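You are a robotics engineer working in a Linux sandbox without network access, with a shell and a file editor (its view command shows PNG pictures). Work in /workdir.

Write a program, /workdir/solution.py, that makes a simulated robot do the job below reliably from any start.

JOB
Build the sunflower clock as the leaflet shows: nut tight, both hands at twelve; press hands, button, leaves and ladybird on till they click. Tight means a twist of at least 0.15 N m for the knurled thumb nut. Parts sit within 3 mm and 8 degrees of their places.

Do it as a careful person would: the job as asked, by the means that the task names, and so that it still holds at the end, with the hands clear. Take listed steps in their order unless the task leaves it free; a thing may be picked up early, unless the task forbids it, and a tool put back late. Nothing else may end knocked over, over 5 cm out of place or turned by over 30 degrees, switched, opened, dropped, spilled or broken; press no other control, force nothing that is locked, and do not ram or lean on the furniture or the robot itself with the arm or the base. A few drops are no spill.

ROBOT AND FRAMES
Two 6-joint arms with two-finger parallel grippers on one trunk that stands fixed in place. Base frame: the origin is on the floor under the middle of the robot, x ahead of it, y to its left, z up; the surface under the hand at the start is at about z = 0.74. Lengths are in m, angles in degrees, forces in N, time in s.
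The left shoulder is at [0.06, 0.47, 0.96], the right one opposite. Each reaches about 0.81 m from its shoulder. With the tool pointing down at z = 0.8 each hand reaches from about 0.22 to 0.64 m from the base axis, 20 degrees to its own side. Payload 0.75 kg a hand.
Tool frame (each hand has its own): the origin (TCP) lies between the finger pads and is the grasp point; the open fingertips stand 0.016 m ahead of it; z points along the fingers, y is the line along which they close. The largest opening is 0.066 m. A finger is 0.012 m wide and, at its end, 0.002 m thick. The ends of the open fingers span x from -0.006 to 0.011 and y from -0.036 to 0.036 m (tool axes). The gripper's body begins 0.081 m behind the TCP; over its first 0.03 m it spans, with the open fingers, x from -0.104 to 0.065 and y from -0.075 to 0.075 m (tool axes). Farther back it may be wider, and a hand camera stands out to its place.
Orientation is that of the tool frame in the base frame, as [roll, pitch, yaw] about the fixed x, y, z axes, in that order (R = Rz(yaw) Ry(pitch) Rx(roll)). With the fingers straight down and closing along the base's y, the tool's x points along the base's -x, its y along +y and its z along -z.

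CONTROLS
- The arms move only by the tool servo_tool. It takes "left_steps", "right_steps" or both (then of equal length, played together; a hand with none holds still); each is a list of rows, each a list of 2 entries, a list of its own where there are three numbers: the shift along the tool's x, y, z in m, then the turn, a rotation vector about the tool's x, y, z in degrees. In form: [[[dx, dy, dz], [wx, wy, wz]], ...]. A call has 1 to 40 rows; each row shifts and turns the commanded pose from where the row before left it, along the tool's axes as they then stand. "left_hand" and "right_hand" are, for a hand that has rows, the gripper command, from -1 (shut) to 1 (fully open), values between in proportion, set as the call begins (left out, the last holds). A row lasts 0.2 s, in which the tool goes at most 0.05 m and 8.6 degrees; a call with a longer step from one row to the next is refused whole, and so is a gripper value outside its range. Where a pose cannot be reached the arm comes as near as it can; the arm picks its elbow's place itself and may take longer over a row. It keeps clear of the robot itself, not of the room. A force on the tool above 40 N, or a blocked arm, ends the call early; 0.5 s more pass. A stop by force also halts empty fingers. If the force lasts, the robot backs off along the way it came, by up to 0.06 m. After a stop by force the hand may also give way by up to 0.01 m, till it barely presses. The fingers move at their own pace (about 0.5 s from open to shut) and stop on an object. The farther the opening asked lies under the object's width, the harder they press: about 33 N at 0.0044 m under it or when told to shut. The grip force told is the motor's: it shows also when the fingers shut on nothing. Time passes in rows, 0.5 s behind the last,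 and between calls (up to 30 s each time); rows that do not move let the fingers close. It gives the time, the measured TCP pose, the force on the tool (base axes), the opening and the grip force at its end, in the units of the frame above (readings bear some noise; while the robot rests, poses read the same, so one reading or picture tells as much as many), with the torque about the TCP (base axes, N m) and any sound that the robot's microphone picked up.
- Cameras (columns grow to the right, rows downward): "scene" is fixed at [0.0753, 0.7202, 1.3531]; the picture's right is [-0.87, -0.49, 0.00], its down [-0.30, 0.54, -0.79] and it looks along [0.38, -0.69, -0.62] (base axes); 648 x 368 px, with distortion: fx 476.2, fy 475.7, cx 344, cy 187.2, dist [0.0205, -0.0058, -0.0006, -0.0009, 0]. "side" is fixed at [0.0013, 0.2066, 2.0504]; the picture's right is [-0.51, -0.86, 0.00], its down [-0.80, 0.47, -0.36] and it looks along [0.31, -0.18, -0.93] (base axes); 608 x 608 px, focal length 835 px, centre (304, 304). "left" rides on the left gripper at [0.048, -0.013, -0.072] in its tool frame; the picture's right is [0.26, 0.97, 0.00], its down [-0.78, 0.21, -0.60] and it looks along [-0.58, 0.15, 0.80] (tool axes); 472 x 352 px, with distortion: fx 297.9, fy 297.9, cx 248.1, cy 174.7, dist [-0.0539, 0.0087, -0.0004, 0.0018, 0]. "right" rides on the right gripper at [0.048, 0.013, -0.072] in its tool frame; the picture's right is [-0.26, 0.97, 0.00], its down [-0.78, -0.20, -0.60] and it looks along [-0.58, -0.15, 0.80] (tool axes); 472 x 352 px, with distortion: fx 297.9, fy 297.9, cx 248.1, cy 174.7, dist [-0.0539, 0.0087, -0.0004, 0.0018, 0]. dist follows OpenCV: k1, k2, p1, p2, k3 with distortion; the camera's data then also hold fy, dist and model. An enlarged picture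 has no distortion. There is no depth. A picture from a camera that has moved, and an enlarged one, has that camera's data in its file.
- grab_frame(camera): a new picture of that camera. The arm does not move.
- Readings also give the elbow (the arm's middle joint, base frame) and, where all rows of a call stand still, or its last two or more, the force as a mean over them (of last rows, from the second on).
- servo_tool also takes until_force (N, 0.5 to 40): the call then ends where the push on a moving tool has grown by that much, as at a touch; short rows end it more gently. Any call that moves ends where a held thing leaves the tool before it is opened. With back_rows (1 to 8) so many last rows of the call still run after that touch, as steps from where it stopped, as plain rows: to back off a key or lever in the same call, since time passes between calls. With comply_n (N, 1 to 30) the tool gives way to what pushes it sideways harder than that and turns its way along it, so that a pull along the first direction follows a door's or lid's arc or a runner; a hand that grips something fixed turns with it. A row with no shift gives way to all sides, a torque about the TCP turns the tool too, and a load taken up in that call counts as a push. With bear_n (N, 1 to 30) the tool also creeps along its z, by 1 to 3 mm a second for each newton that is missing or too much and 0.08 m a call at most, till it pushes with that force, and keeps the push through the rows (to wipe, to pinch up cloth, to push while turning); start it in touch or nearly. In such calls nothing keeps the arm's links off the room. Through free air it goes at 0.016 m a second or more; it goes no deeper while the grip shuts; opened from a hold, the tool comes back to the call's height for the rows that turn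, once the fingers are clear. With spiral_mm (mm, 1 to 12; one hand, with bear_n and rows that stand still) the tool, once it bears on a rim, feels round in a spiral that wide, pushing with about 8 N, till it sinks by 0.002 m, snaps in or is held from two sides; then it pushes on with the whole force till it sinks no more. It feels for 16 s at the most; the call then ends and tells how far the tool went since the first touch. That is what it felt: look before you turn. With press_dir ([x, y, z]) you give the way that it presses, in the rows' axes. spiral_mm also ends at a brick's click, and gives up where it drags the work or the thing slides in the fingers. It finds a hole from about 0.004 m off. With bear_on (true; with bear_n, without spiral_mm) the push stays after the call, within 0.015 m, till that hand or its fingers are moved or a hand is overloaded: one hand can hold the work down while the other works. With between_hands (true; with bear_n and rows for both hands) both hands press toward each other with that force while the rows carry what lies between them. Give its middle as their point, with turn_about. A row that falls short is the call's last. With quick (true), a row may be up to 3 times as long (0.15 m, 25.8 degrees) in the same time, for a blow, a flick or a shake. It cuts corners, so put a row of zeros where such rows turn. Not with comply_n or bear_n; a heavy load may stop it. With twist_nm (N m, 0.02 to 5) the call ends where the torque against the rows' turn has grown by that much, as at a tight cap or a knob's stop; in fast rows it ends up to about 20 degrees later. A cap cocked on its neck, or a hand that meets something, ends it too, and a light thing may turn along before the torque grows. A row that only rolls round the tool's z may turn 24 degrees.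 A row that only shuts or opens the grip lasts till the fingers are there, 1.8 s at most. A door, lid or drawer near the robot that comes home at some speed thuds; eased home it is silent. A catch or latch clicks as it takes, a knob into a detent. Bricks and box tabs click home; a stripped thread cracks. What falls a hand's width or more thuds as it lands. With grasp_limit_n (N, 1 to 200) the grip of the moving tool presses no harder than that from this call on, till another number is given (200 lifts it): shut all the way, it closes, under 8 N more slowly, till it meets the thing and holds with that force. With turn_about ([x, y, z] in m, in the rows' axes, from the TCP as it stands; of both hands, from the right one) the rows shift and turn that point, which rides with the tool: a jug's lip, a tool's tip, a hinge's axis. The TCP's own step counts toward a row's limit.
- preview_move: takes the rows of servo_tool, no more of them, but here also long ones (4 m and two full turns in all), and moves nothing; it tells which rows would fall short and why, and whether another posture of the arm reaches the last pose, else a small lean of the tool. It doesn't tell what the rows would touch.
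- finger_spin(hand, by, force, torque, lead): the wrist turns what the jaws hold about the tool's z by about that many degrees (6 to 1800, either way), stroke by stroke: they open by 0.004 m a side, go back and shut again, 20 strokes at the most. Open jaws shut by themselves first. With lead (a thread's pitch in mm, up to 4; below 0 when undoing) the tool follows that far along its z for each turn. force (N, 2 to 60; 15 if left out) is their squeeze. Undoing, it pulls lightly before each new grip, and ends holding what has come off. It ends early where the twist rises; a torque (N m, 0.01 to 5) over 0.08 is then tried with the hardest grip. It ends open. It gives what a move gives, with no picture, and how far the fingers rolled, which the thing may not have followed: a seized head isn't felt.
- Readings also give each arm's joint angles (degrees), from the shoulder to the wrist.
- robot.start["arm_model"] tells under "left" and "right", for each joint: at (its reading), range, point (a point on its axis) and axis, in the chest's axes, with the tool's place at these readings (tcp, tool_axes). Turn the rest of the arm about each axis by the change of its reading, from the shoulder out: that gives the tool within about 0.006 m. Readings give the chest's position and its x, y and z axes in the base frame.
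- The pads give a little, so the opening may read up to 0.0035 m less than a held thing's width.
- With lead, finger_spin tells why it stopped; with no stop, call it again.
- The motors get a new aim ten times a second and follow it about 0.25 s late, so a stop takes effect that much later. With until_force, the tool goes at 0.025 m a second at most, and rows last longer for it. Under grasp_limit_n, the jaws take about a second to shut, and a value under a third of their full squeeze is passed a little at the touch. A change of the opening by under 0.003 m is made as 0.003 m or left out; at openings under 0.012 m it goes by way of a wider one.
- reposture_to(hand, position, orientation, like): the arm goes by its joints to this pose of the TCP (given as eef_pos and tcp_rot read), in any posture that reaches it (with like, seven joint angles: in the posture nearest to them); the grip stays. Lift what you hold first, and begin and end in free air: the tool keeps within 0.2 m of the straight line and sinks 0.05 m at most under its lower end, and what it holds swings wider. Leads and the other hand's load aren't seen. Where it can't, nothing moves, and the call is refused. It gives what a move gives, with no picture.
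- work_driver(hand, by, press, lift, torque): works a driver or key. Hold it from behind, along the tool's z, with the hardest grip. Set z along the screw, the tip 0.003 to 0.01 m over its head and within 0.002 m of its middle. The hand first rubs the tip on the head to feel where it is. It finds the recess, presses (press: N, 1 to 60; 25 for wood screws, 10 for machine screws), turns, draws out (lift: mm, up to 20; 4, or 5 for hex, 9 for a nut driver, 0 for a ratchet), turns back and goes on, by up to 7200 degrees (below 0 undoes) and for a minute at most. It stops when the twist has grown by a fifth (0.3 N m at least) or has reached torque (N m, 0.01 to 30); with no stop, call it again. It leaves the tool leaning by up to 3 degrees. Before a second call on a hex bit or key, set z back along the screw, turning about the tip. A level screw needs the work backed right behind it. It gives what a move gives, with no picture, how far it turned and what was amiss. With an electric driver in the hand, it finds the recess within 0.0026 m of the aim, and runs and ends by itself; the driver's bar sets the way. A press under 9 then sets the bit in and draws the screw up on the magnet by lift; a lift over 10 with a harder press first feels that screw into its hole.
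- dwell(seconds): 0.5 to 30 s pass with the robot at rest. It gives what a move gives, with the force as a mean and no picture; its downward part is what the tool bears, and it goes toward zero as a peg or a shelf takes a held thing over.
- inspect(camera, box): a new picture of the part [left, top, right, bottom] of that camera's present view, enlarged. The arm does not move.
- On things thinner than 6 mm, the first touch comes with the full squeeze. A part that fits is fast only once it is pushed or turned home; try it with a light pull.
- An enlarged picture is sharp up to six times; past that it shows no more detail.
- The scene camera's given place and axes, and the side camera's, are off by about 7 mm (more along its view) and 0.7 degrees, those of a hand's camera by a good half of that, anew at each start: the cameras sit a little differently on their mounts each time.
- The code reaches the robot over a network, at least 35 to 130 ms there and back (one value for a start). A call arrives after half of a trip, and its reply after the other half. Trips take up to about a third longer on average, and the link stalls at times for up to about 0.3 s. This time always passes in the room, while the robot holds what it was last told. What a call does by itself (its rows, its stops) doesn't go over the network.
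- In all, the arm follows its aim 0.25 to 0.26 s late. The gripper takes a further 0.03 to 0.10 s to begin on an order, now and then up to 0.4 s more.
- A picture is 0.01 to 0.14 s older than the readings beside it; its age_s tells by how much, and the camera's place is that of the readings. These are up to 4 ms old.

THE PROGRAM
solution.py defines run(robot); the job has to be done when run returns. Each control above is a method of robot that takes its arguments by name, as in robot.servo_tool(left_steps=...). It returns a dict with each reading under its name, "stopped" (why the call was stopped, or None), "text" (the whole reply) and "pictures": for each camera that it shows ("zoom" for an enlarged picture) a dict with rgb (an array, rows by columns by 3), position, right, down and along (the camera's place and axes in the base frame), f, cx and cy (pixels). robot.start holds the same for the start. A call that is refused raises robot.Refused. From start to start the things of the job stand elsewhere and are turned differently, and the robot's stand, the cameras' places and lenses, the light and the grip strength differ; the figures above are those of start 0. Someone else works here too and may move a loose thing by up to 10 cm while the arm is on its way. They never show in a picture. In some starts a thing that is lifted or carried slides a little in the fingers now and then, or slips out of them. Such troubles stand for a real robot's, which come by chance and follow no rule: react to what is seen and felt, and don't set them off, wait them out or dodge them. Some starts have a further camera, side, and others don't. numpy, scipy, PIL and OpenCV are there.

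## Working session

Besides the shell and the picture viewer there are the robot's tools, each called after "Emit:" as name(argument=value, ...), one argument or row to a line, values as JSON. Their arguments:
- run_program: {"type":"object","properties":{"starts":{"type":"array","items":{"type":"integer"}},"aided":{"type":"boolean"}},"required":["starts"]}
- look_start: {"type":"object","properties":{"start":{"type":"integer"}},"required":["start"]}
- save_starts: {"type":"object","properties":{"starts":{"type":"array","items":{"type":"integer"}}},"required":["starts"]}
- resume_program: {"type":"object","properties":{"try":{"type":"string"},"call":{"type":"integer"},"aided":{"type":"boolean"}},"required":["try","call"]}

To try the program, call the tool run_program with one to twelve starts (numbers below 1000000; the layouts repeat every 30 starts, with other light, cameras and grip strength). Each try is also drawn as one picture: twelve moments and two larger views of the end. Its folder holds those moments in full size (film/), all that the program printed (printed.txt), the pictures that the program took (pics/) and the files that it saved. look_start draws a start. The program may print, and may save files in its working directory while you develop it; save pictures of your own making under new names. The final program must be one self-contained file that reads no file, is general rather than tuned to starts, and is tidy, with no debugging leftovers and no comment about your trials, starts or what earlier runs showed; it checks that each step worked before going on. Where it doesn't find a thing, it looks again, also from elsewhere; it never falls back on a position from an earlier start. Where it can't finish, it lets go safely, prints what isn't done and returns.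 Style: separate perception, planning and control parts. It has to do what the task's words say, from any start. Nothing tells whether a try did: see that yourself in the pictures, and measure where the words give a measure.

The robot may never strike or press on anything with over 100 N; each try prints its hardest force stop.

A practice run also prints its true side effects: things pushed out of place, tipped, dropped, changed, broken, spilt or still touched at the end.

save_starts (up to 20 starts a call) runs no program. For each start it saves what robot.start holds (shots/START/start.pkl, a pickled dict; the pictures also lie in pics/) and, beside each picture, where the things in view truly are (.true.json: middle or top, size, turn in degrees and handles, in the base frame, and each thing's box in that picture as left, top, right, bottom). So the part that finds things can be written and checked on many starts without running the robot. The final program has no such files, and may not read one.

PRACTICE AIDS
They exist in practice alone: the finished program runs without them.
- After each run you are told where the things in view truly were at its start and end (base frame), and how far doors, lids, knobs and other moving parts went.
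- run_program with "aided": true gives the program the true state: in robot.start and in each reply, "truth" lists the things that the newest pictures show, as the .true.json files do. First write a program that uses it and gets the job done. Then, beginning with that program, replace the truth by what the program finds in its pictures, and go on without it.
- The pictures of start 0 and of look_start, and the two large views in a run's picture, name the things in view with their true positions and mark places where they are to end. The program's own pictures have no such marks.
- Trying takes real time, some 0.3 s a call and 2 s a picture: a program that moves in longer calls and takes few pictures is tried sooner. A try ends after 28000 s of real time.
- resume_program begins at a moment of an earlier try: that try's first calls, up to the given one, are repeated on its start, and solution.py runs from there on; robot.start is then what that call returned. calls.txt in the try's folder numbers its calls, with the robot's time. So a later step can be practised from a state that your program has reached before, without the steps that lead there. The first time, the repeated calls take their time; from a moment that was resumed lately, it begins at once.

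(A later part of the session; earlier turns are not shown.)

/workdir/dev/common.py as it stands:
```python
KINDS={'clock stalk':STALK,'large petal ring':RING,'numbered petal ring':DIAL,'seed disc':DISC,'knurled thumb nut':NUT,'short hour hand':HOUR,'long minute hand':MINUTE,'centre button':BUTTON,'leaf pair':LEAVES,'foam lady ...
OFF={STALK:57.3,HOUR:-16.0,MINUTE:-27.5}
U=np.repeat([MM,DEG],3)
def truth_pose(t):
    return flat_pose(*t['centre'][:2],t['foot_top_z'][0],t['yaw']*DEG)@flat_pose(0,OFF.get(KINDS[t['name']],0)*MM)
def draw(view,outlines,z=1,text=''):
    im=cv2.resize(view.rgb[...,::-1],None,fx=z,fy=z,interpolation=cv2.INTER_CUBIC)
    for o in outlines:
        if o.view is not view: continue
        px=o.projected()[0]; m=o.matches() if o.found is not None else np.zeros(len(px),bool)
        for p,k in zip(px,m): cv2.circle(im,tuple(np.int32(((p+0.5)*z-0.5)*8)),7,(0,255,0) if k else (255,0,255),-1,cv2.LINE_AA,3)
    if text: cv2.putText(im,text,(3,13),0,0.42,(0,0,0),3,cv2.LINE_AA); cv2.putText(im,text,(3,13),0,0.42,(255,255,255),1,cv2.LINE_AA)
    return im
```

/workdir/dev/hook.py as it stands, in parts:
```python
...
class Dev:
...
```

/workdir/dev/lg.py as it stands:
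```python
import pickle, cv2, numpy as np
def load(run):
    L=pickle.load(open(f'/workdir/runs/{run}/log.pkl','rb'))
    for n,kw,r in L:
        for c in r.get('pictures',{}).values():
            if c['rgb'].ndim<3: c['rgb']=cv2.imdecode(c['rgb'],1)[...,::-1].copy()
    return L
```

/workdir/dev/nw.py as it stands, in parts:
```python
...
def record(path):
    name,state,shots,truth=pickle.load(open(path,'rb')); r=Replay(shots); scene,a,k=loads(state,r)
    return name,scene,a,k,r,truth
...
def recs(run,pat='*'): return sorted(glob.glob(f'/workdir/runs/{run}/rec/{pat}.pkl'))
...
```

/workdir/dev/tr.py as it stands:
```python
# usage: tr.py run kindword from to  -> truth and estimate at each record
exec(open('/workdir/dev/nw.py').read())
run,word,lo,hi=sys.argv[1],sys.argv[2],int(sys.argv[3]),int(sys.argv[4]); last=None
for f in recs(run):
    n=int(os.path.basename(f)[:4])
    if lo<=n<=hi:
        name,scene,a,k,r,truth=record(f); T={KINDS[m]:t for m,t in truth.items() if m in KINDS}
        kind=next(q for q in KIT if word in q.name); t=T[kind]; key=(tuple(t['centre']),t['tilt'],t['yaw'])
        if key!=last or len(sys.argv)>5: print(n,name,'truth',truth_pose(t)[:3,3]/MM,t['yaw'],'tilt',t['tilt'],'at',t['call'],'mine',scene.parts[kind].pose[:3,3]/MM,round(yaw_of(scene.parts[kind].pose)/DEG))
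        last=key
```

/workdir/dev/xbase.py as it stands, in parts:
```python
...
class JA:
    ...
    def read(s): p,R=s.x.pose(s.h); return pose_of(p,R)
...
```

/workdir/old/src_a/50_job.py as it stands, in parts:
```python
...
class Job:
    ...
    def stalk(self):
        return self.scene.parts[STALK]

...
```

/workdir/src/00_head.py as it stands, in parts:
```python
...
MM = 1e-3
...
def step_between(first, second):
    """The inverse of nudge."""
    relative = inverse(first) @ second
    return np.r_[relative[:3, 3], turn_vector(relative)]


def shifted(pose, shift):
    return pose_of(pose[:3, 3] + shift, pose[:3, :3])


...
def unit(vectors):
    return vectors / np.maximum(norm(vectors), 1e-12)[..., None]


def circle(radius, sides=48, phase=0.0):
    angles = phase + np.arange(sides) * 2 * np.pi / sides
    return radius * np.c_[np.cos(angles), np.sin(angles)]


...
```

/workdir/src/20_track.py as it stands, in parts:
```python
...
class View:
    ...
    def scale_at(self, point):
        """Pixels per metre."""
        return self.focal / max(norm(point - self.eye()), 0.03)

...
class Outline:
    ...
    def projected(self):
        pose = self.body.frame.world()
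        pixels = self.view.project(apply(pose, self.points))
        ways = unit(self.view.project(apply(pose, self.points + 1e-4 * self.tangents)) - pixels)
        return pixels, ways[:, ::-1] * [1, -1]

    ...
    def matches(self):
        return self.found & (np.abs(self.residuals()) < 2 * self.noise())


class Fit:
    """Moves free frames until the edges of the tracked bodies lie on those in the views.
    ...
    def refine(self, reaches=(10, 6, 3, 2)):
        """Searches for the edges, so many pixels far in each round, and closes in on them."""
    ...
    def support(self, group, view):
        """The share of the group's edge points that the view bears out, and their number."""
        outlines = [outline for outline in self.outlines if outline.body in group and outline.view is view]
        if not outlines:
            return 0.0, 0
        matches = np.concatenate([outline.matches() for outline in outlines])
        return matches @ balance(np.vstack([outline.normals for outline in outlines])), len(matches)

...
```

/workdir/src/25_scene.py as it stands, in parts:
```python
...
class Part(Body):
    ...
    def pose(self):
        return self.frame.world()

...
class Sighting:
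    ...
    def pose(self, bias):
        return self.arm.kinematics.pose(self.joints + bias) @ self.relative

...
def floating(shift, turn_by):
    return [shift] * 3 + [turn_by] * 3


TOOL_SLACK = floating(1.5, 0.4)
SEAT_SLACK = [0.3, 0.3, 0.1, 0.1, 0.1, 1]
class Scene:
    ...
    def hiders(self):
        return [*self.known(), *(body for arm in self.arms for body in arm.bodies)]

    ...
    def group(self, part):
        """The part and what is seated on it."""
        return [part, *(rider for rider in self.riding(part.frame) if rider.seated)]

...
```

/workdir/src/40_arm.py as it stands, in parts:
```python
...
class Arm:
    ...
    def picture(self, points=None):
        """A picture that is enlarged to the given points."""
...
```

```bash
cd /workdir; cat > tmp/w4.py <<'E'
exec(open('/workdir/dev/nw.py').read())
Dev.log=open('/dev/null','w')
f=recs('024_start0','0749*')[0]; tiles=[]
for d,solve in ((0,0),(-4.5,0)):
    name,scene,a,k,r,truth=record(f); arms,part=a[:2]
    los=unit(part.frame.local[:3,3]-arms[0].camera.local[:3,3]); first=part.frame.local
    part.frame.local=shifted(first,los*d*MM)
    views=[arm.picture() for arm in arms]; clock=[b for b in scene.group(scene.stalk) if b is not part]
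    slacks={**{b.frame:SEAT_SLACK for b in clock},**{arm.tool:TOOL_SLACK for arm in arms},scene.stalk.frame:[1,1,0.2,0.3,0.3,0.7],part.frame:floating(2,3)}
    fit=Fit(views,[[part],clock],scene.hiders(),slacks).refine((9,6,3,2,2))
    print(d,(step_between(first,part.frame.local)/U).round(1),(part.frame.local[:3,3]/MM).round(1),[round(fit.support([part],v)[0],2) for v in views],views[0].scale_at(part.pose[:3,3])*MM)
    row=[]
    for v in views:
        im=cv2.resize((255*(v.rgb/255.)**0.5).astype(np.uint8)[...,::-1],None,fx=3,fy=3,interpolation=cv2.INTER_CUBIC)
        o=[o for o in fit.outlines if o.view is v and o.body is part][0]; px=o.projected()[0]
        for p,m in zip(px,o.matches()): cv2.circle(im,tuple(np.int32((p+0.5)*3-0.5)),2,(0,255,0) if m else (255,0,255),-1)
        c=np.int32(px.mean(0)*3); x0=int(np.clip(c[0]-350,0,im.shape[1]-700)); y0=int(np.clip(c[1]-300,0,im.shape[0]-560)); row.append(im[y0:y0+560,x0:x0+700])
    tiles.append(np.hstack(row))
cv2.imwrite('tmp/a.png',np.vstack(tiles))
E
python3 tmp/w4.py
```

```text
0 [ 0.1  0.1  0.3 -0.2  0.1  0.1] [ 2.3 -0.7 19.8] [np.float64(0.9), np.float64(0.2)] 5.547583306999967
-4.5 [ 0.3  1.3  2.7 -2.4  0.3  0.2] [ 3.5 -0.4 17.4] [np.float64(0.63), np.float64(0.35)] 5.689259356656043
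```

View /workdir/tmp/a.png

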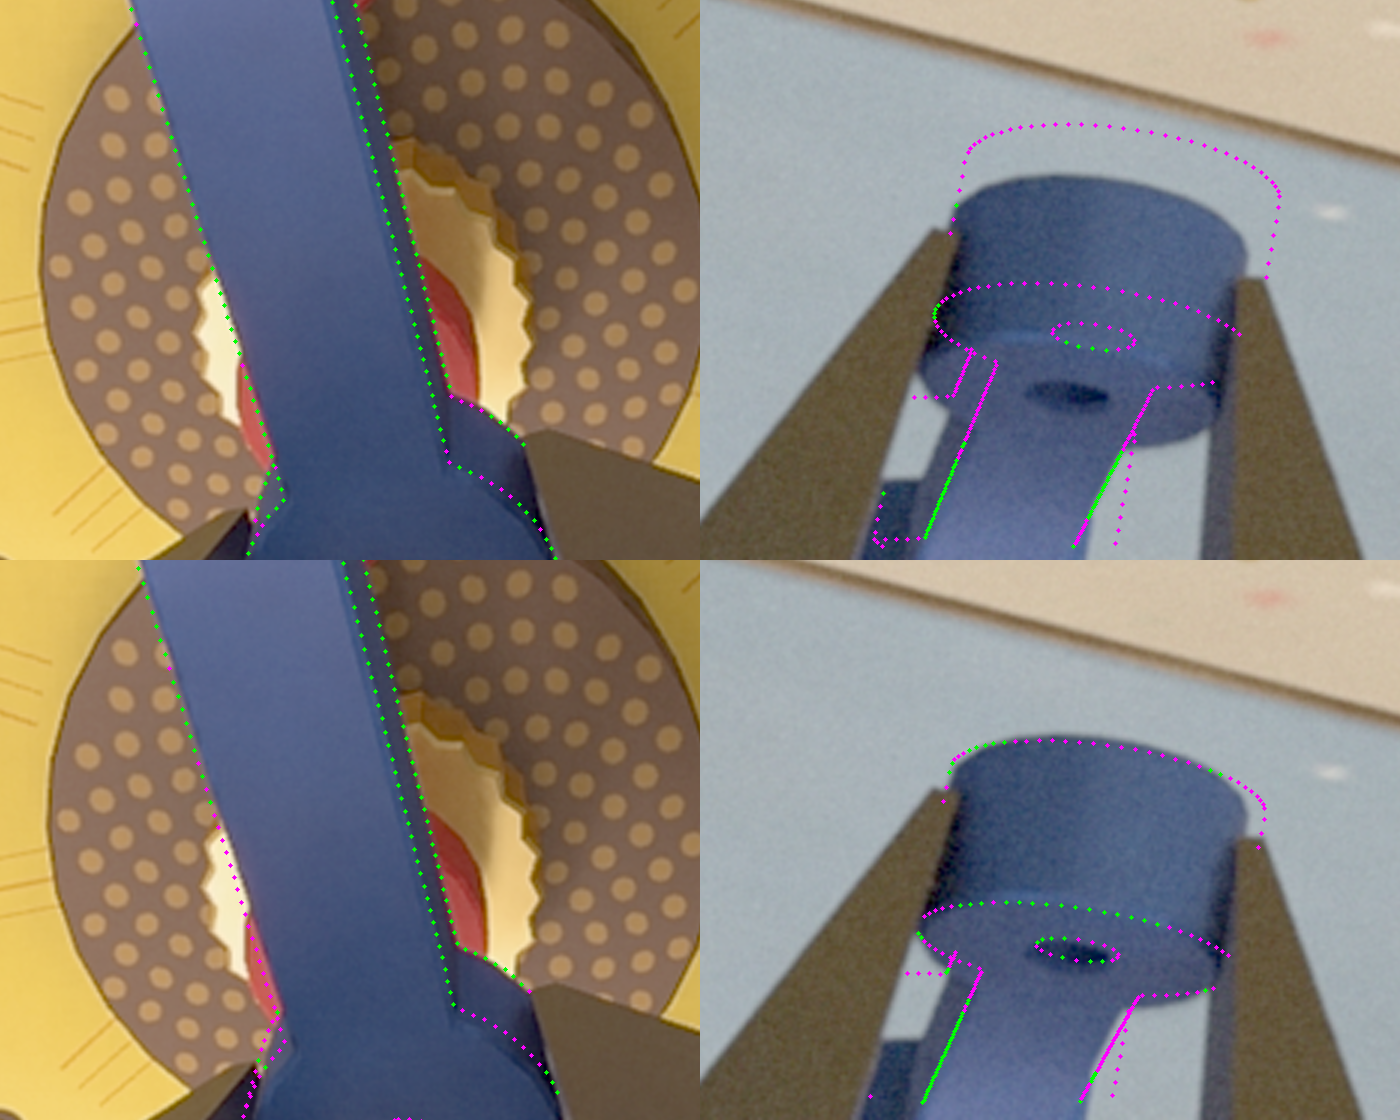

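```bash
cd /workdir; python3 dev/tr.py 024_start26 button 0 1300 | cut -c1-120; python3 dev/tr.py 024_start26 stalk 600 1300 | awk 'NR%4==1' | cut -c1-120;  grep -E '>> (step|take|relay|survey)|!!|found' runs/024_start26/log.txt | awk -F'[][]' '$2>690' | cut -c1-130; python3 dev/tr.py 024_start5 hour 0 600 | cut -c1-100; python3 dev/tr.py 024_start0 thumb 0 400 | cut -c1-100
```

```text
2 calibrate truth [347. -89. 740.] -22.0 tilt 0 at 2 mine [    0.     0. -1000.] 0
139 sight truth [347. -90. 740.] -22.0 tilt 1 at 139 mine [352.71 -85.37 740.  ] 1
141 sight_held truth [347. -92. 769.] -23.0 tilt 1 at 141 mine [352.11 -86.71 768.48] 0
143 sight_held truth [ 363. -130.  760.] -27.0 tilt 1 at 143 mine [ 368.5  -124.27  762.35] -4
147 sight truth [ 363. -125.  740.] -26.0 tilt 0 at 147 mine [ 368.37 -119.56  740.  ] -3
602 watch truth [341.99 -17.99 740.  ] -174.0 tilt 1 at 603 mine [347.75 -10.15 740.56] -173
676 watch truth [341.99 -22.08 740.  ] -175.0 tilt 0 at 677 mine [347.35 -14.51 739.98] -172
693 watch truth [343.   -23.22 740.  ] -177.0 tilt 0 at 694 mine [347.3  -17.81 740.  ] -174
759 sight truth [331.   -54.27 740.  ] 178.0 tilt 0 at 759 mine [340.79 -30.45 740.  ] -178
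1094 watch truth [329.   -62.22 740.  ] 177.0 tilt 0 at 1095 mine [334.28 -55.55 740.  ] 179
[695] >> step minute hand
[695] >> take minute hand right tilt 0 cost 1.8
[764] !! setback step the minute hand is lost from sight
[773] >> survey
[848]    found stal 0.83/6 minu 0.97/8 butt 0.82/7 leav 0.91/5 lady 0.94/8 offsets [-0.5  0.1 -0.1 -0.8  0.5 -0.6] [ 1.2  0.6 -0.3
[848] >> step minute hand
[848] >> relay button
[848] >> take button right tilt 46 cost 13.2
[852] !! setback take the button is not where it was
[857] >> survey
[930]    found stal 0.85/6 minu 0.96/8 butt 0.81/7 leav 0.90/5 lady 0.94/8 offsets [-0.5  0.1 -0.1 -0.8  0.5 -0.6] [ 1.2  0.6 -0.3
[930] >> step minute hand
[930] >> relay button
[930] >> take button right tilt 46 cost 14.2
[934] !! setback take the button is not where it was
[939] >> survey
[1056]    found stal 0.84/6 minu 0.97/8 butt 0.00/1782 leav 0.91/5 lady 0.94/8 offsets [-0.5  0.1 -0.1 -0.8  0.5 -0.6] [ 1.2  0.6 
[1056] >> step minute hand
[1056] >> take minute hand right tilt 0 cost 1.7
[1106] >> step button
[1106] !! setback step the button is not to be seen
2 calibrate truth [ 265.49 -165.13  740.  ] -28.0 tilt 0 at 2 mine [    0.     0. -1000.] 0
360 sight truth [ 233.24 -225.99  740.  ] -29.0 tilt 0 at 360 mine [ 264.66 -166.8   740.  ] -29
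2 calibrate truth [376. -42. 740.] 170.0 tilt 0 at 2 mine [    0.     0. -1000.] 0
105 sight truth [312.  -5. 740.] 168.0 tilt 0 at 105 mine [381.83 -43.38 740.  ] 5
241 sight truth [311.  -3. 740.] 168.0 tilt 1 at 241 mine [318.33  -6.59 740.  ] 3
243 sight_held truth [311.  -2. 767.] 169.0 tilt 1 at 243 mine [319.03  -5.44 765.59] 4
245 sight_held truth [ 353. -133.  762.] 156.0 tilt 1 at 245 mine [ 360.92 -136.07  764.07] -9
249 sight truth [ 348. -132.  740.] 156.0 tilt 0 at 249 mine [ 356.33 -136.86  740.  ] -9
```

```bash
cd /workdir; wc -l src/*; cat dev/build.sh; cat dev/x0.py; cat src/00_head* src/10_kit*
```

```text
   249 src/00_head.py
   174 src/10_kit.py
   318 src/20_track.py
   126 src/22_colour.py
   266 src/25_scene.py
    75 src/30_kin.py
   292 src/35_plan.py
   216 src/40_arm.py
   457 src/50_job.py
  2173 total
#!/bin/bash
# usage: dev/build.sh [experiment.py]
cd /workdir
if [ -z "$1" ]; then cat src/*.py > solution.py; else cat src/*.py dev/common.py dev/hook.py "$1" > solution.py; fi
python3 -m py_compile solution.py && wc -l solution.py
def experiment(robot):
    Job.SETBACKS = 4
    job = Job(robot); job.run()
    Dev.current = None
    if Dev.truth: true_state(job)
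"""Builds the sunflower clock with two arms.

The file has five parts: geometry, the kit's shapes, perception, planning and
control. Lengths are in metres and angles in radians unless a name says mm or
the value is passed through np.radians.
"""
import functools
import itertools
from dataclasses import dataclass, replace

import cv2
import numpy as np
from scipy.optimize import least_squares
from scipy.spatial import ConvexHull
from scipy.spatial.transform import Rotation

MM = 1e-3
DEG = np.pi / 180
TABLE_Z = 0.74
UP = np.array([0.0, 0.0, 1.0])
HANGING = np.diag([1.0, -1.0, -1.0, 1.0])


# =============================================================================
# Geometry
# =============================================================================

def pose_of(position=(0, 0, 0), rotation=np.eye(3)):
    pose = np.eye(4)
    pose[:3, :3], pose[:3, 3] = rotation, position
    return pose


def turn(vector):
    return cv2.Rodrigues(np.asarray(vector, float))[0]


def turn_vector(rotation):
    return Rotation.from_matrix(rotation[:3, :3]).as_rotvec()


def nearest_rotation(matrix):
    left, _, right = np.linalg.svd(matrix)
    return left @ right


def flat_pose(x, y, z=0.0, yaw=0.0):
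    return pose_of((x, y, z), turn(UP * yaw))


def inverse(pose):
    return pose_of(-pose[:3, :3].T @ pose[:3, 3], pose[:3, :3].T)


def apply(pose, points):
    return np.asarray(points) @ pose[:3, :3].T + pose[:3, 3]


def nudge(pose, step):
    """The pose shifted and turned along its own axes."""
    return pose @ pose_of(step[:3], turn(step[3:]))


def step_between(first, second):
    """The inverse of nudge."""
    relative = inverse(first) @ second
    return np.r_[relative[:3, 3], turn_vector(relative)]


def shifted(pose, shift):
    return pose_of(pose[:3, 3] + shift, pose[:3, :3])


def yaw_of(pose):
    return np.arctan2(pose[1, 0] - pose[0, 1], pose[0, 0] + pose[1, 1])


def tilt_of(pose):
    return np.arccos(np.clip(pose[2, 2], -1, 1))


def wrap(angle, period=2 * np.pi):
    return (angle + period / 2) % period - period / 2


def heading(angle):
    return np.array([np.cos(angle), np.sin(angle), 0.0])


def bearing_of(vector):
    return np.arctan2(vector[1], vector[0])


def norm(vectors):
    return np.linalg.norm(vectors, axis=-1)


def unit(vectors):
    return vectors / np.maximum(norm(vectors), 1e-12)[..., None]


def circle(radius, sides=48, phase=0.0):
    angles = phase + np.arange(sides) * 2 * np.pi / sides
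    return radius * np.c_[np.cos(angles), np.sin(angles)]


class Prism:
    """A flat shape of even thickness: an outline and holes, all counter-clockwise, in mm."""
    CELL = 0.1 * MM

    def __init__(self, outline, holes, bottom, top):
        self.loops = [np.asarray(outline, float) * MM] + [np.asarray(h, float)[::-1] * MM for h in holes]
        self.bottom, self.top = bottom * MM, top * MM
        self.corner = self.loops[0].min(0) - MM
        self.raster = None

    def hull_points(self):
        return np.vstack([np.c_[self.loops[0], np.full(len(self.loops[0]), z)] for z in (self.bottom, self.top)])

    def edges(self, eye, spacing):
        """Points and tangents on the edges that show from the eye."""
        points, tangents = [], []
        for loop in self.loops:
            sides = np.roll(loop, -1, 0) - loop
            ends = np.cumsum(norm(sides))
            count = max(int(ends[-1] / spacing), 8)
            along = (np.arange(count) + 0.5) * ends[-1] / count
            side = np.searchsorted(ends, along)
            ways = unit(sides)
            flat = loop[side] + sides[side] - ways[side] * (ends[side] - along)[:, None]
            facing = ways[:, 1] * (eye[0] - loop[:, 0]) - ways[:, 0] * (eye[1] - loop[:, 1]) > 0
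            for z, open_face in ((self.top, eye[2] > self.top), (self.bottom, eye[2] < self.bottom)):
                shown = facing[side] | open_face
                points.append(np.c_[flat, np.full(count, z)][shown])
                tangents.append(np.c_[ways[side], np.zeros(count)][shown])
            before = np.roll(ways, 1, 0)
            convex = before[:, 0] * ways[:, 1] - before[:, 1] * ways[:, 0] > 0
            for corner in loop[convex & (facing != np.roll(facing, 1))]:
                slant = norm(eye[:2] - corner) / norm(eye - np.r_[corner, self.top])
                rungs = int((self.top - self.bottom) * slant / spacing)
                heights = self.bottom + (np.arange(rungs) + 0.5) / max(rungs, 1) * (self.top - self.bottom)
                points.append(np.c_[np.tile(corner, (rungs, 1)), heights])
                tangents.append(np.tile(UP, (rungs, 1)))
        return np.vstack(points), np.vstack(tangents)

    def contains(self, points):
        if self.raster is None:
            size = np.ceil((self.loops[0].max(0) + MM - self.corner) / self.CELL).astype(int)
            raster = np.zeros(size[::-1], np.uint8)
            cv2.fillPoly(raster, [np.int32((loop - self.corner) / self.CELL) for loop in self.loops], 1)
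            self.raster = cv2.erode(raster, np.ones((3, 3), np.uint8)).astype(bool)
        cells = np.clip(((points[..., :2] - self.corner) / self.CELL).astype(int), 0,
                        np.array(self.raster.shape[::-1]) - 1)
        return self.raster[cells[..., 1], cells[..., 0]]

    def hides(self, points, eye):
        return hides_within(self, points, eye, 14)


class Lathe:
    """An upright turned shape: (radius, height) pairs from the bottom up, in mm."""

    def __init__(self, profile, centre=(0, 0), creases=()):
        self.profile = np.asarray(profile, float) * MM
        self.centre = np.r_[centre, 0.0] * MM
        self.creases = creases
        self.bottom, self.top = self.profile[0, 1], self.profile[-1, 1]

    def hull_points(self):
        return np.vstack([np.c_[circle(r, 16), np.full(16, z)] for r, z in self.profile]) + self.centre

    def edges(self, eye, spacing):
        """Points and tangents on the outline, and on the marked creases, as seen from the eye."""
        eye = eye - self.centre
        bearing, away = np.arctan2(eye[1], eye[0]), np.hypot(*eye[:2])
        rise = np.diff(self.profile, axis=0)
        normals = np.vstack([[0, -1], unit(np.c_[rise[:, 1], -rise[:, 0]]), [0, 1]])
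        points, tangents = [], []
        for index, (radius, z) in enumerate(self.profile):
            count = max(int(2 * np.pi * radius / spacing), 6)
            angles = bearing + (np.arange(count) + 0.5) * 2 * np.pi / count
            below, above = (n[0] * (away * np.cos(angles - bearing) - radius) + n[1] * (eye[2] - z) > 0
                            for n in normals[index:index + 2])
            angles = angles[(below | above) if index in self.creases else (below != above)]
            points.append(np.c_[radius * np.cos(angles), radius * np.sin(angles), np.full(len(angles), z)])
            tangents.append(np.c_[-np.sin(angles), np.cos(angles), np.zeros(len(angles))])
        for (radius, z), (wider, higher), (out, up) in zip(self.profile, rise, normals[1:]):
            limb = (radius - up / max(out, 1e-9) * (eye[2] - z)) / max(away, 1e-9)
            if abs(limb) >= 1:
                continue
            for angle in (bearing - np.arccos(limb), bearing + np.arccos(limb)):
                start, way = radius * heading(angle) + z * UP, wider * heading(angle) + higher * UP
                count = int(norm(np.cross(way, unit(eye - start))) / spacing + 0.5)
                points.append(start + np.outer((np.arange(count) + 0.5) / max(count, 1), way))
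                tangents.append(np.tile(unit(way), (count, 1)))
        return np.vstack(points) + self.centre, np.vstack(tangents)

    def contains(self, points):
        radius = np.interp(points[..., 2], self.profile[:, 1], self.profile[:, 0])
        return norm(points[..., :2] - self.centre[:2]) < radius - 0.08 * MM

    def hides(self, points, eye):
        return hides_within(self, points, eye, 24)


def hides_within(solid, points, eye, probes):
    """Whether the lines from the points to the eye pass through an upright solid."""
    rays = eye - points
    climb = np.where(np.abs(rays[:, 2]) < 1e-9, 1e-9, rays[:, 2])
    enter, leave = np.sort(np.clip(np.c_[solid.bottom - points[:, 2], solid.top - points[:, 2]]
                                   / climb[:, None], 0, 1), axis=1).T
    shares = enter[:, None] + np.outer(leave - enter, np.linspace(0.02, 0.98, probes))
    return solid.contains(points[:, None] + shares[..., None] * rays[:, None]).any(1) & (leave - enter > 1e-5)


class Block:
    """A convex shape given by its corners in mm. Among the cut corners, where it goes on, it has no edges."""

    def __init__(self, corners, cut=()):
        self.corners = np.array([*corners, *cut], float) * MM
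        hull = ConvexHull(self.corners)
        self.planes = hull.equations
        ridges = [(face, other, *np.delete(hull.simplices[face], k))
                  for face, others in enumerate(hull.neighbors) for k, other in enumerate(others) if face < other]
        self.ridges = [ridge for ridge in ridges if min(ridge[2:]) < len(corners)]

    def hull_points(self):
        return self.corners

    def edges(self, eye, spacing):
        """Points and tangents on the outline as seen from the eye."""
        facing = self.planes @ np.r_[eye, 1] > 0
        points, tangents = [np.zeros((0, 3))], [np.zeros((0, 3))]
        for face, other, first, second in self.ridges:
            if facing[face] != facing[other]:
                start, way = self.corners[first], self.corners[second] - self.corners[first]
                count = int(norm(np.cross(way, unit(eye - start))) / spacing + 0.5)
                points.append(start + np.outer((np.arange(count) + 0.5) / max(count, 1), way))
                tangents.append(np.tile(unit(way), (count, 1)))
        return np.vstack(points), np.vstack(tangents)

    def distance(self, points):
        return (points @ self.planes[:, :3].T + self.planes[:, 3]).max(1)

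    def hides(self, points, eye):
        outside = points @ self.planes[:, :3].T + self.planes[:, 3] + 0.03 * MM
        rate = (eye - points) @ self.planes[:, :3].T
        crossing = -outside / np.where(np.abs(rate) < 1e-12, 1e-12, rate)
        return (np.where(rate < 0, crossing, 0).max(1).clip(0) < np.where(rate >= 0, crossing, 1).min(1).clip(None, 1))


# =============================================================================
# The kit and the gripper (sizes in mm)
# =============================================================================

def turned(points, degrees):
    return np.asarray(points, float) @ turn(UP * degrees * DEG)[:2, :2].T


def arc(radius, start, end, count):
    angles = np.linspace(start, end, count)
    return radius * np.c_[np.cos(angles), np.sin(angles)]


def mirrored(half):
    """A petal or leaf along x from its upper edge, which starts at the tip."""
    return [(u, -v) for u, v in half[:0:-1]] + half


def house(half_width, eaves, ridge, top, bottom):
    return [(-half_width, bottom), (half_width, bottom), (half_width, eaves),
            (ridge, top), (-ridge, top), (-half_width, eaves)]


def petal_ring(petal, phase):
    outline = np.vstack([turned(petal, phase + 30 * k) for k in range(12)])
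    return [Prism(outline, [house(14.8, 5.3, 5.35, 15.8, -12.8)], 0, 10.55)]


def washer(radius, hole, thickness):
    return [Prism(circle(radius), [circle(hole, 24)], 0, thickness)]


def knurled_washer():
    teeth = circle(1, 48) * np.tile([13.4, 12.4], 24)[:, None]
    return [Prism(teeth, [circle(4.53, 24)], 0, 9.6)]


def clock_hand(length, hole):
    neck = np.arcsin(4.5 / 8.92)
    arrow = [(4.5, length - 16.9), (7.5, length - 15), (0, length), (-7.5, length - 15), (-4.5, length - 16.9)]
    return [Prism([*arrow, *arc(8.92, np.pi / 2 + neck, 2.5 * np.pi - neck, 32)], [circle(hole, 24)], 0, 8.95)]


def leaf_pair():
    leaf = mirrored([(69.1, 0), (61.5, 5.8), (54, 10.1), (45, 13.9), (34, 15.9), (23, 14.1), (15.5, 10.5), (8.5, 4.6)])
    return washer(10.45, 3.66, 11.6) + [Prism(turned(leaf, angle), [], 0, 11.6) for angle in (10, 190)]


def stalk_shape():
    neck = np.arcsin(15 / 46.8)
    plate = [(-15, -160), (15, -160), *arc(46.8, neck - np.pi / 2, 1.5 * np.pi - neck, 64)]
    shaft = [[(3.85, 41.3), (3.85, 64)], [(2.67, 64), (2.67, 77.8)], [(1.93, 77.8), (1.93, 88.2)],
             [(1.3, 88.2), (1.3, 92.9), (0.8, 94.4)]]
    return ([Prism(plate, [], 0, 21.5), Prism(house(14, 5, 5.8, 14.07, -12), [], 21.5, 41.3)]
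            + [Lathe(profile) for profile in shaft]
            + [Lathe([(2.93, 21.5), (2.93, 28.8), (1.44, 30.8)], (0, y)) for y in (-112, -144)])


@dataclass(frozen=True)
class Pinch:
    """Where the fingertips take a part: their middle, the bearing of the tool's x axis, and the part's width there."""
    x: float
    y: float
    z: float
    bearing: float
    width: float
    cost: float = 0.0


@dataclass(eq=False)
class Kind:
    """A part of the kit. Its frame has its origin at the foot of its hole and, once built in, the stalk's axes."""
    name: str
    colours: tuple
    solids: list
    period: int             # the turn in degrees after which it looks the same; 0 if it is round
    pinches: list
    seat: tuple = ()        # where its origin ends on the stalk
    gates: tuple = ()       # on its way down: the height of each tip or shoulder that it has to pass
    clicks: bool = False
    lookalikes: tuple = ()  # other poses in which its outline is nearly the same
    thread: float = 0.0     # how far above its seat it stays until it is screwed down

    def skin(self):
        """Points spread over its upper side."""
        hull = np.vstack([solid.hull_points() for solid in self.solids])
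        spacing = max(2 * MM, np.ptp(hull[:, :2], axis=0).max() / 40)
        axes = [np.arange(low + spacing / 2, high, spacing) for low, high in zip(hull.min(0)[:2], hull.max(0)[:2])]
        heights = np.arange(0.5 * MM, 0.05, 0.5 * MM)
        grid = np.stack(np.meshgrid(*axes, heights), -1).reshape(-1, len(heights), 3)
        filled = np.any([s.contains(grid) & (heights > s.bottom) & (heights < s.top) for s in self.solids], axis=0)
        return np.c_[grid[:, 0, :2], (filled * heights).max(1) + 0.7 * MM][filled.any(1)]

    def rim(self):
        """Its skin, and points all along its upper edges."""
        edges = [solid.edges(np.array([0.3, 0, 1.0]), 3 * MM)[0] for solid in self.solids]
        return np.vstack([self.skin[::2], *edges])

    @property
    def rest(self):
        return self.seat[2] + self.thread

    def seat_pose(self):
        return pose_of(np.array(self.seat) * MM)


def rim_pinches(width):
    return [Pinch(0, 0, 1.5, bearing, width) for bearing in range(0, 360, 15)]


def hub_pinches(axis, width):
    return [Pinch(0, 0, 1.5, bearing + skew, width, abs(skew) / 8) for bearing in (axis, axis + 180) for skew in (0, -20, 20)]


def petal_pinches(phase, radius, width):
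    """Across each pair of neighbouring petals, where their outer edges run parallel."""
    return [Pinch(*turned((radius, 0), bearing), 1.5, bearing, width) for bearing in range(phase, 360, 30)]


PETAL_TURNS = tuple(flat_pose(0, 0, 0, angle * DEG) for angle in range(30, 360, 30))

STALK = Kind('stalk', ('green',), stalk_shape(), 360,
             [Pinch(0, y, 5, bearing, 30, -y / 40) for y in (-72, -90, -128) for bearing in (90, 270)]
             + [Pinch(0, -3, 25, bearing, 28, 3) for bearing in (90, 270)]
             + [Pinch(0, 1, 25, bearing, 26, 3) for bearing in (0, 180)])
RING = Kind('large petal ring', ('orange',),
            petal_ring(mirrored([(81.9, 0), (72.8, 7.4), (60.7, 11.7), (49.3, 12.4), (38.4, 9.6)]), 15),
            360, petal_pinches(0, 66, 53), (0, 0, 22), (94.4, 44), lookalikes=PETAL_TURNS)
DIAL = Kind('numbered petal ring', ('yellow',),
            petal_ring(mirrored([(73.9, 0), (65.75, 7.5), (54.8, 11.65), (46, 12.3)])[:-1], 0),
            360, petal_pinches(15, 60.5, 50), (0, 0, 33), (94.4, 44), lookalikes=PETAL_TURNS)
DISC = Kind('seed disc', ('brown',), washer(27.9, 4.68, 11.6), 0, rim_pinches(56), (0, 0, 44), (94.4, 77.8, 64))
NUT = Kind('thumb nut', ('ochre', 'white', 'yellow'), knurled_washer(), 0, rim_pinches(26), (0, 0, 56),
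           (94.4, 77.8, 64), thread=5)
HOUR = Kind('hour hand', ('red',), clock_hand(40.9, 3.02), 360, hub_pinches(90, 18), (0, 0, 69), (94.4, 88.2, 77.8),
            clicks=True, lookalikes=(flat_pose(0, 32 * MM, 0, np.pi),))
MINUTE = Kind('minute hand', ('blue',), clock_hand(63.9, 2.31), 360, hub_pinches(90, 18), (0, 0, 79), (94.4, 88.2),
              clicks=True, lookalikes=(flat_pose(0, 55 * MM, 0, np.pi),))
BUTTON = Kind('button', ('ochre', 'yellow'), [Lathe([(7.47, 0), (7.47, 8.3), (5.7, 11.5), (2.8, 13.5), (0.2, 14)])],
              0, rim_pinches(15), (0, 0, 89), (94.4,), clicks=True)
LEAVES = Kind('leaves', ('green',), leaf_pair(), 180, hub_pinches(10, 21), (0, -112, 22), (30.8,), clicks=True)
LADYBIRD = Kind('ladybird', ('red',), [Lathe([(11.6, 0), (11.6, 9.3), (10.15, 13.4), (6.7, 16.5), (0.2, 17.6)])],
                0, rim_pinches(23), (0, -144, 22), (30.8,), clicks=True)
STEPS = (RING, DIAL, DISC, NUT, HOUR, MINUTE, BUTTON, LEAVES, LADYBIRD)
KIT = (STALK, *STEPS)
CLOCK = replace(STALK, colours=('green', 'orange', 'yellow', 'brown', 'ochre', 'red', 'blue'),
                solids=STALK.solids + RING.solids)
STEM_END = Pinch(0, -152, 6, 270, 30)

FULL_OPENING = 66 * MM
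FINGERTIPS = np.array([4.0, 0.0, 15.0]) * MM


def box_corners(xs, ys, zs):
    return list(itertools.product(xs, ys, zs))


def finger_shape(side):
    """The blade of the finger on that side of the tool's y, with the inner face of its tip at y = 0."""
    return Block(box_corners((-0.8, 9.1), (-0.1 * side, 1.55 * side), (14,)),
                 box_corners((-14.2, 16.8), (3.5 * side, 17.9 * side), (-24,)))


def finger_root(side):
    return Block([], box_corners((-14.2, 16.8), (3.5 * side, 17.9 * side), (-24,))
                 + box_corners((-28, 27), (5 * side, 24 * side), (-62,)))


PALM = Block([], box_corners((-104, 30), (-75, 75), (-81, -130)))
CAMERA_HOUSING = Block([], box_corners((34, 66), (-28, 28), (-68, -110)))
```

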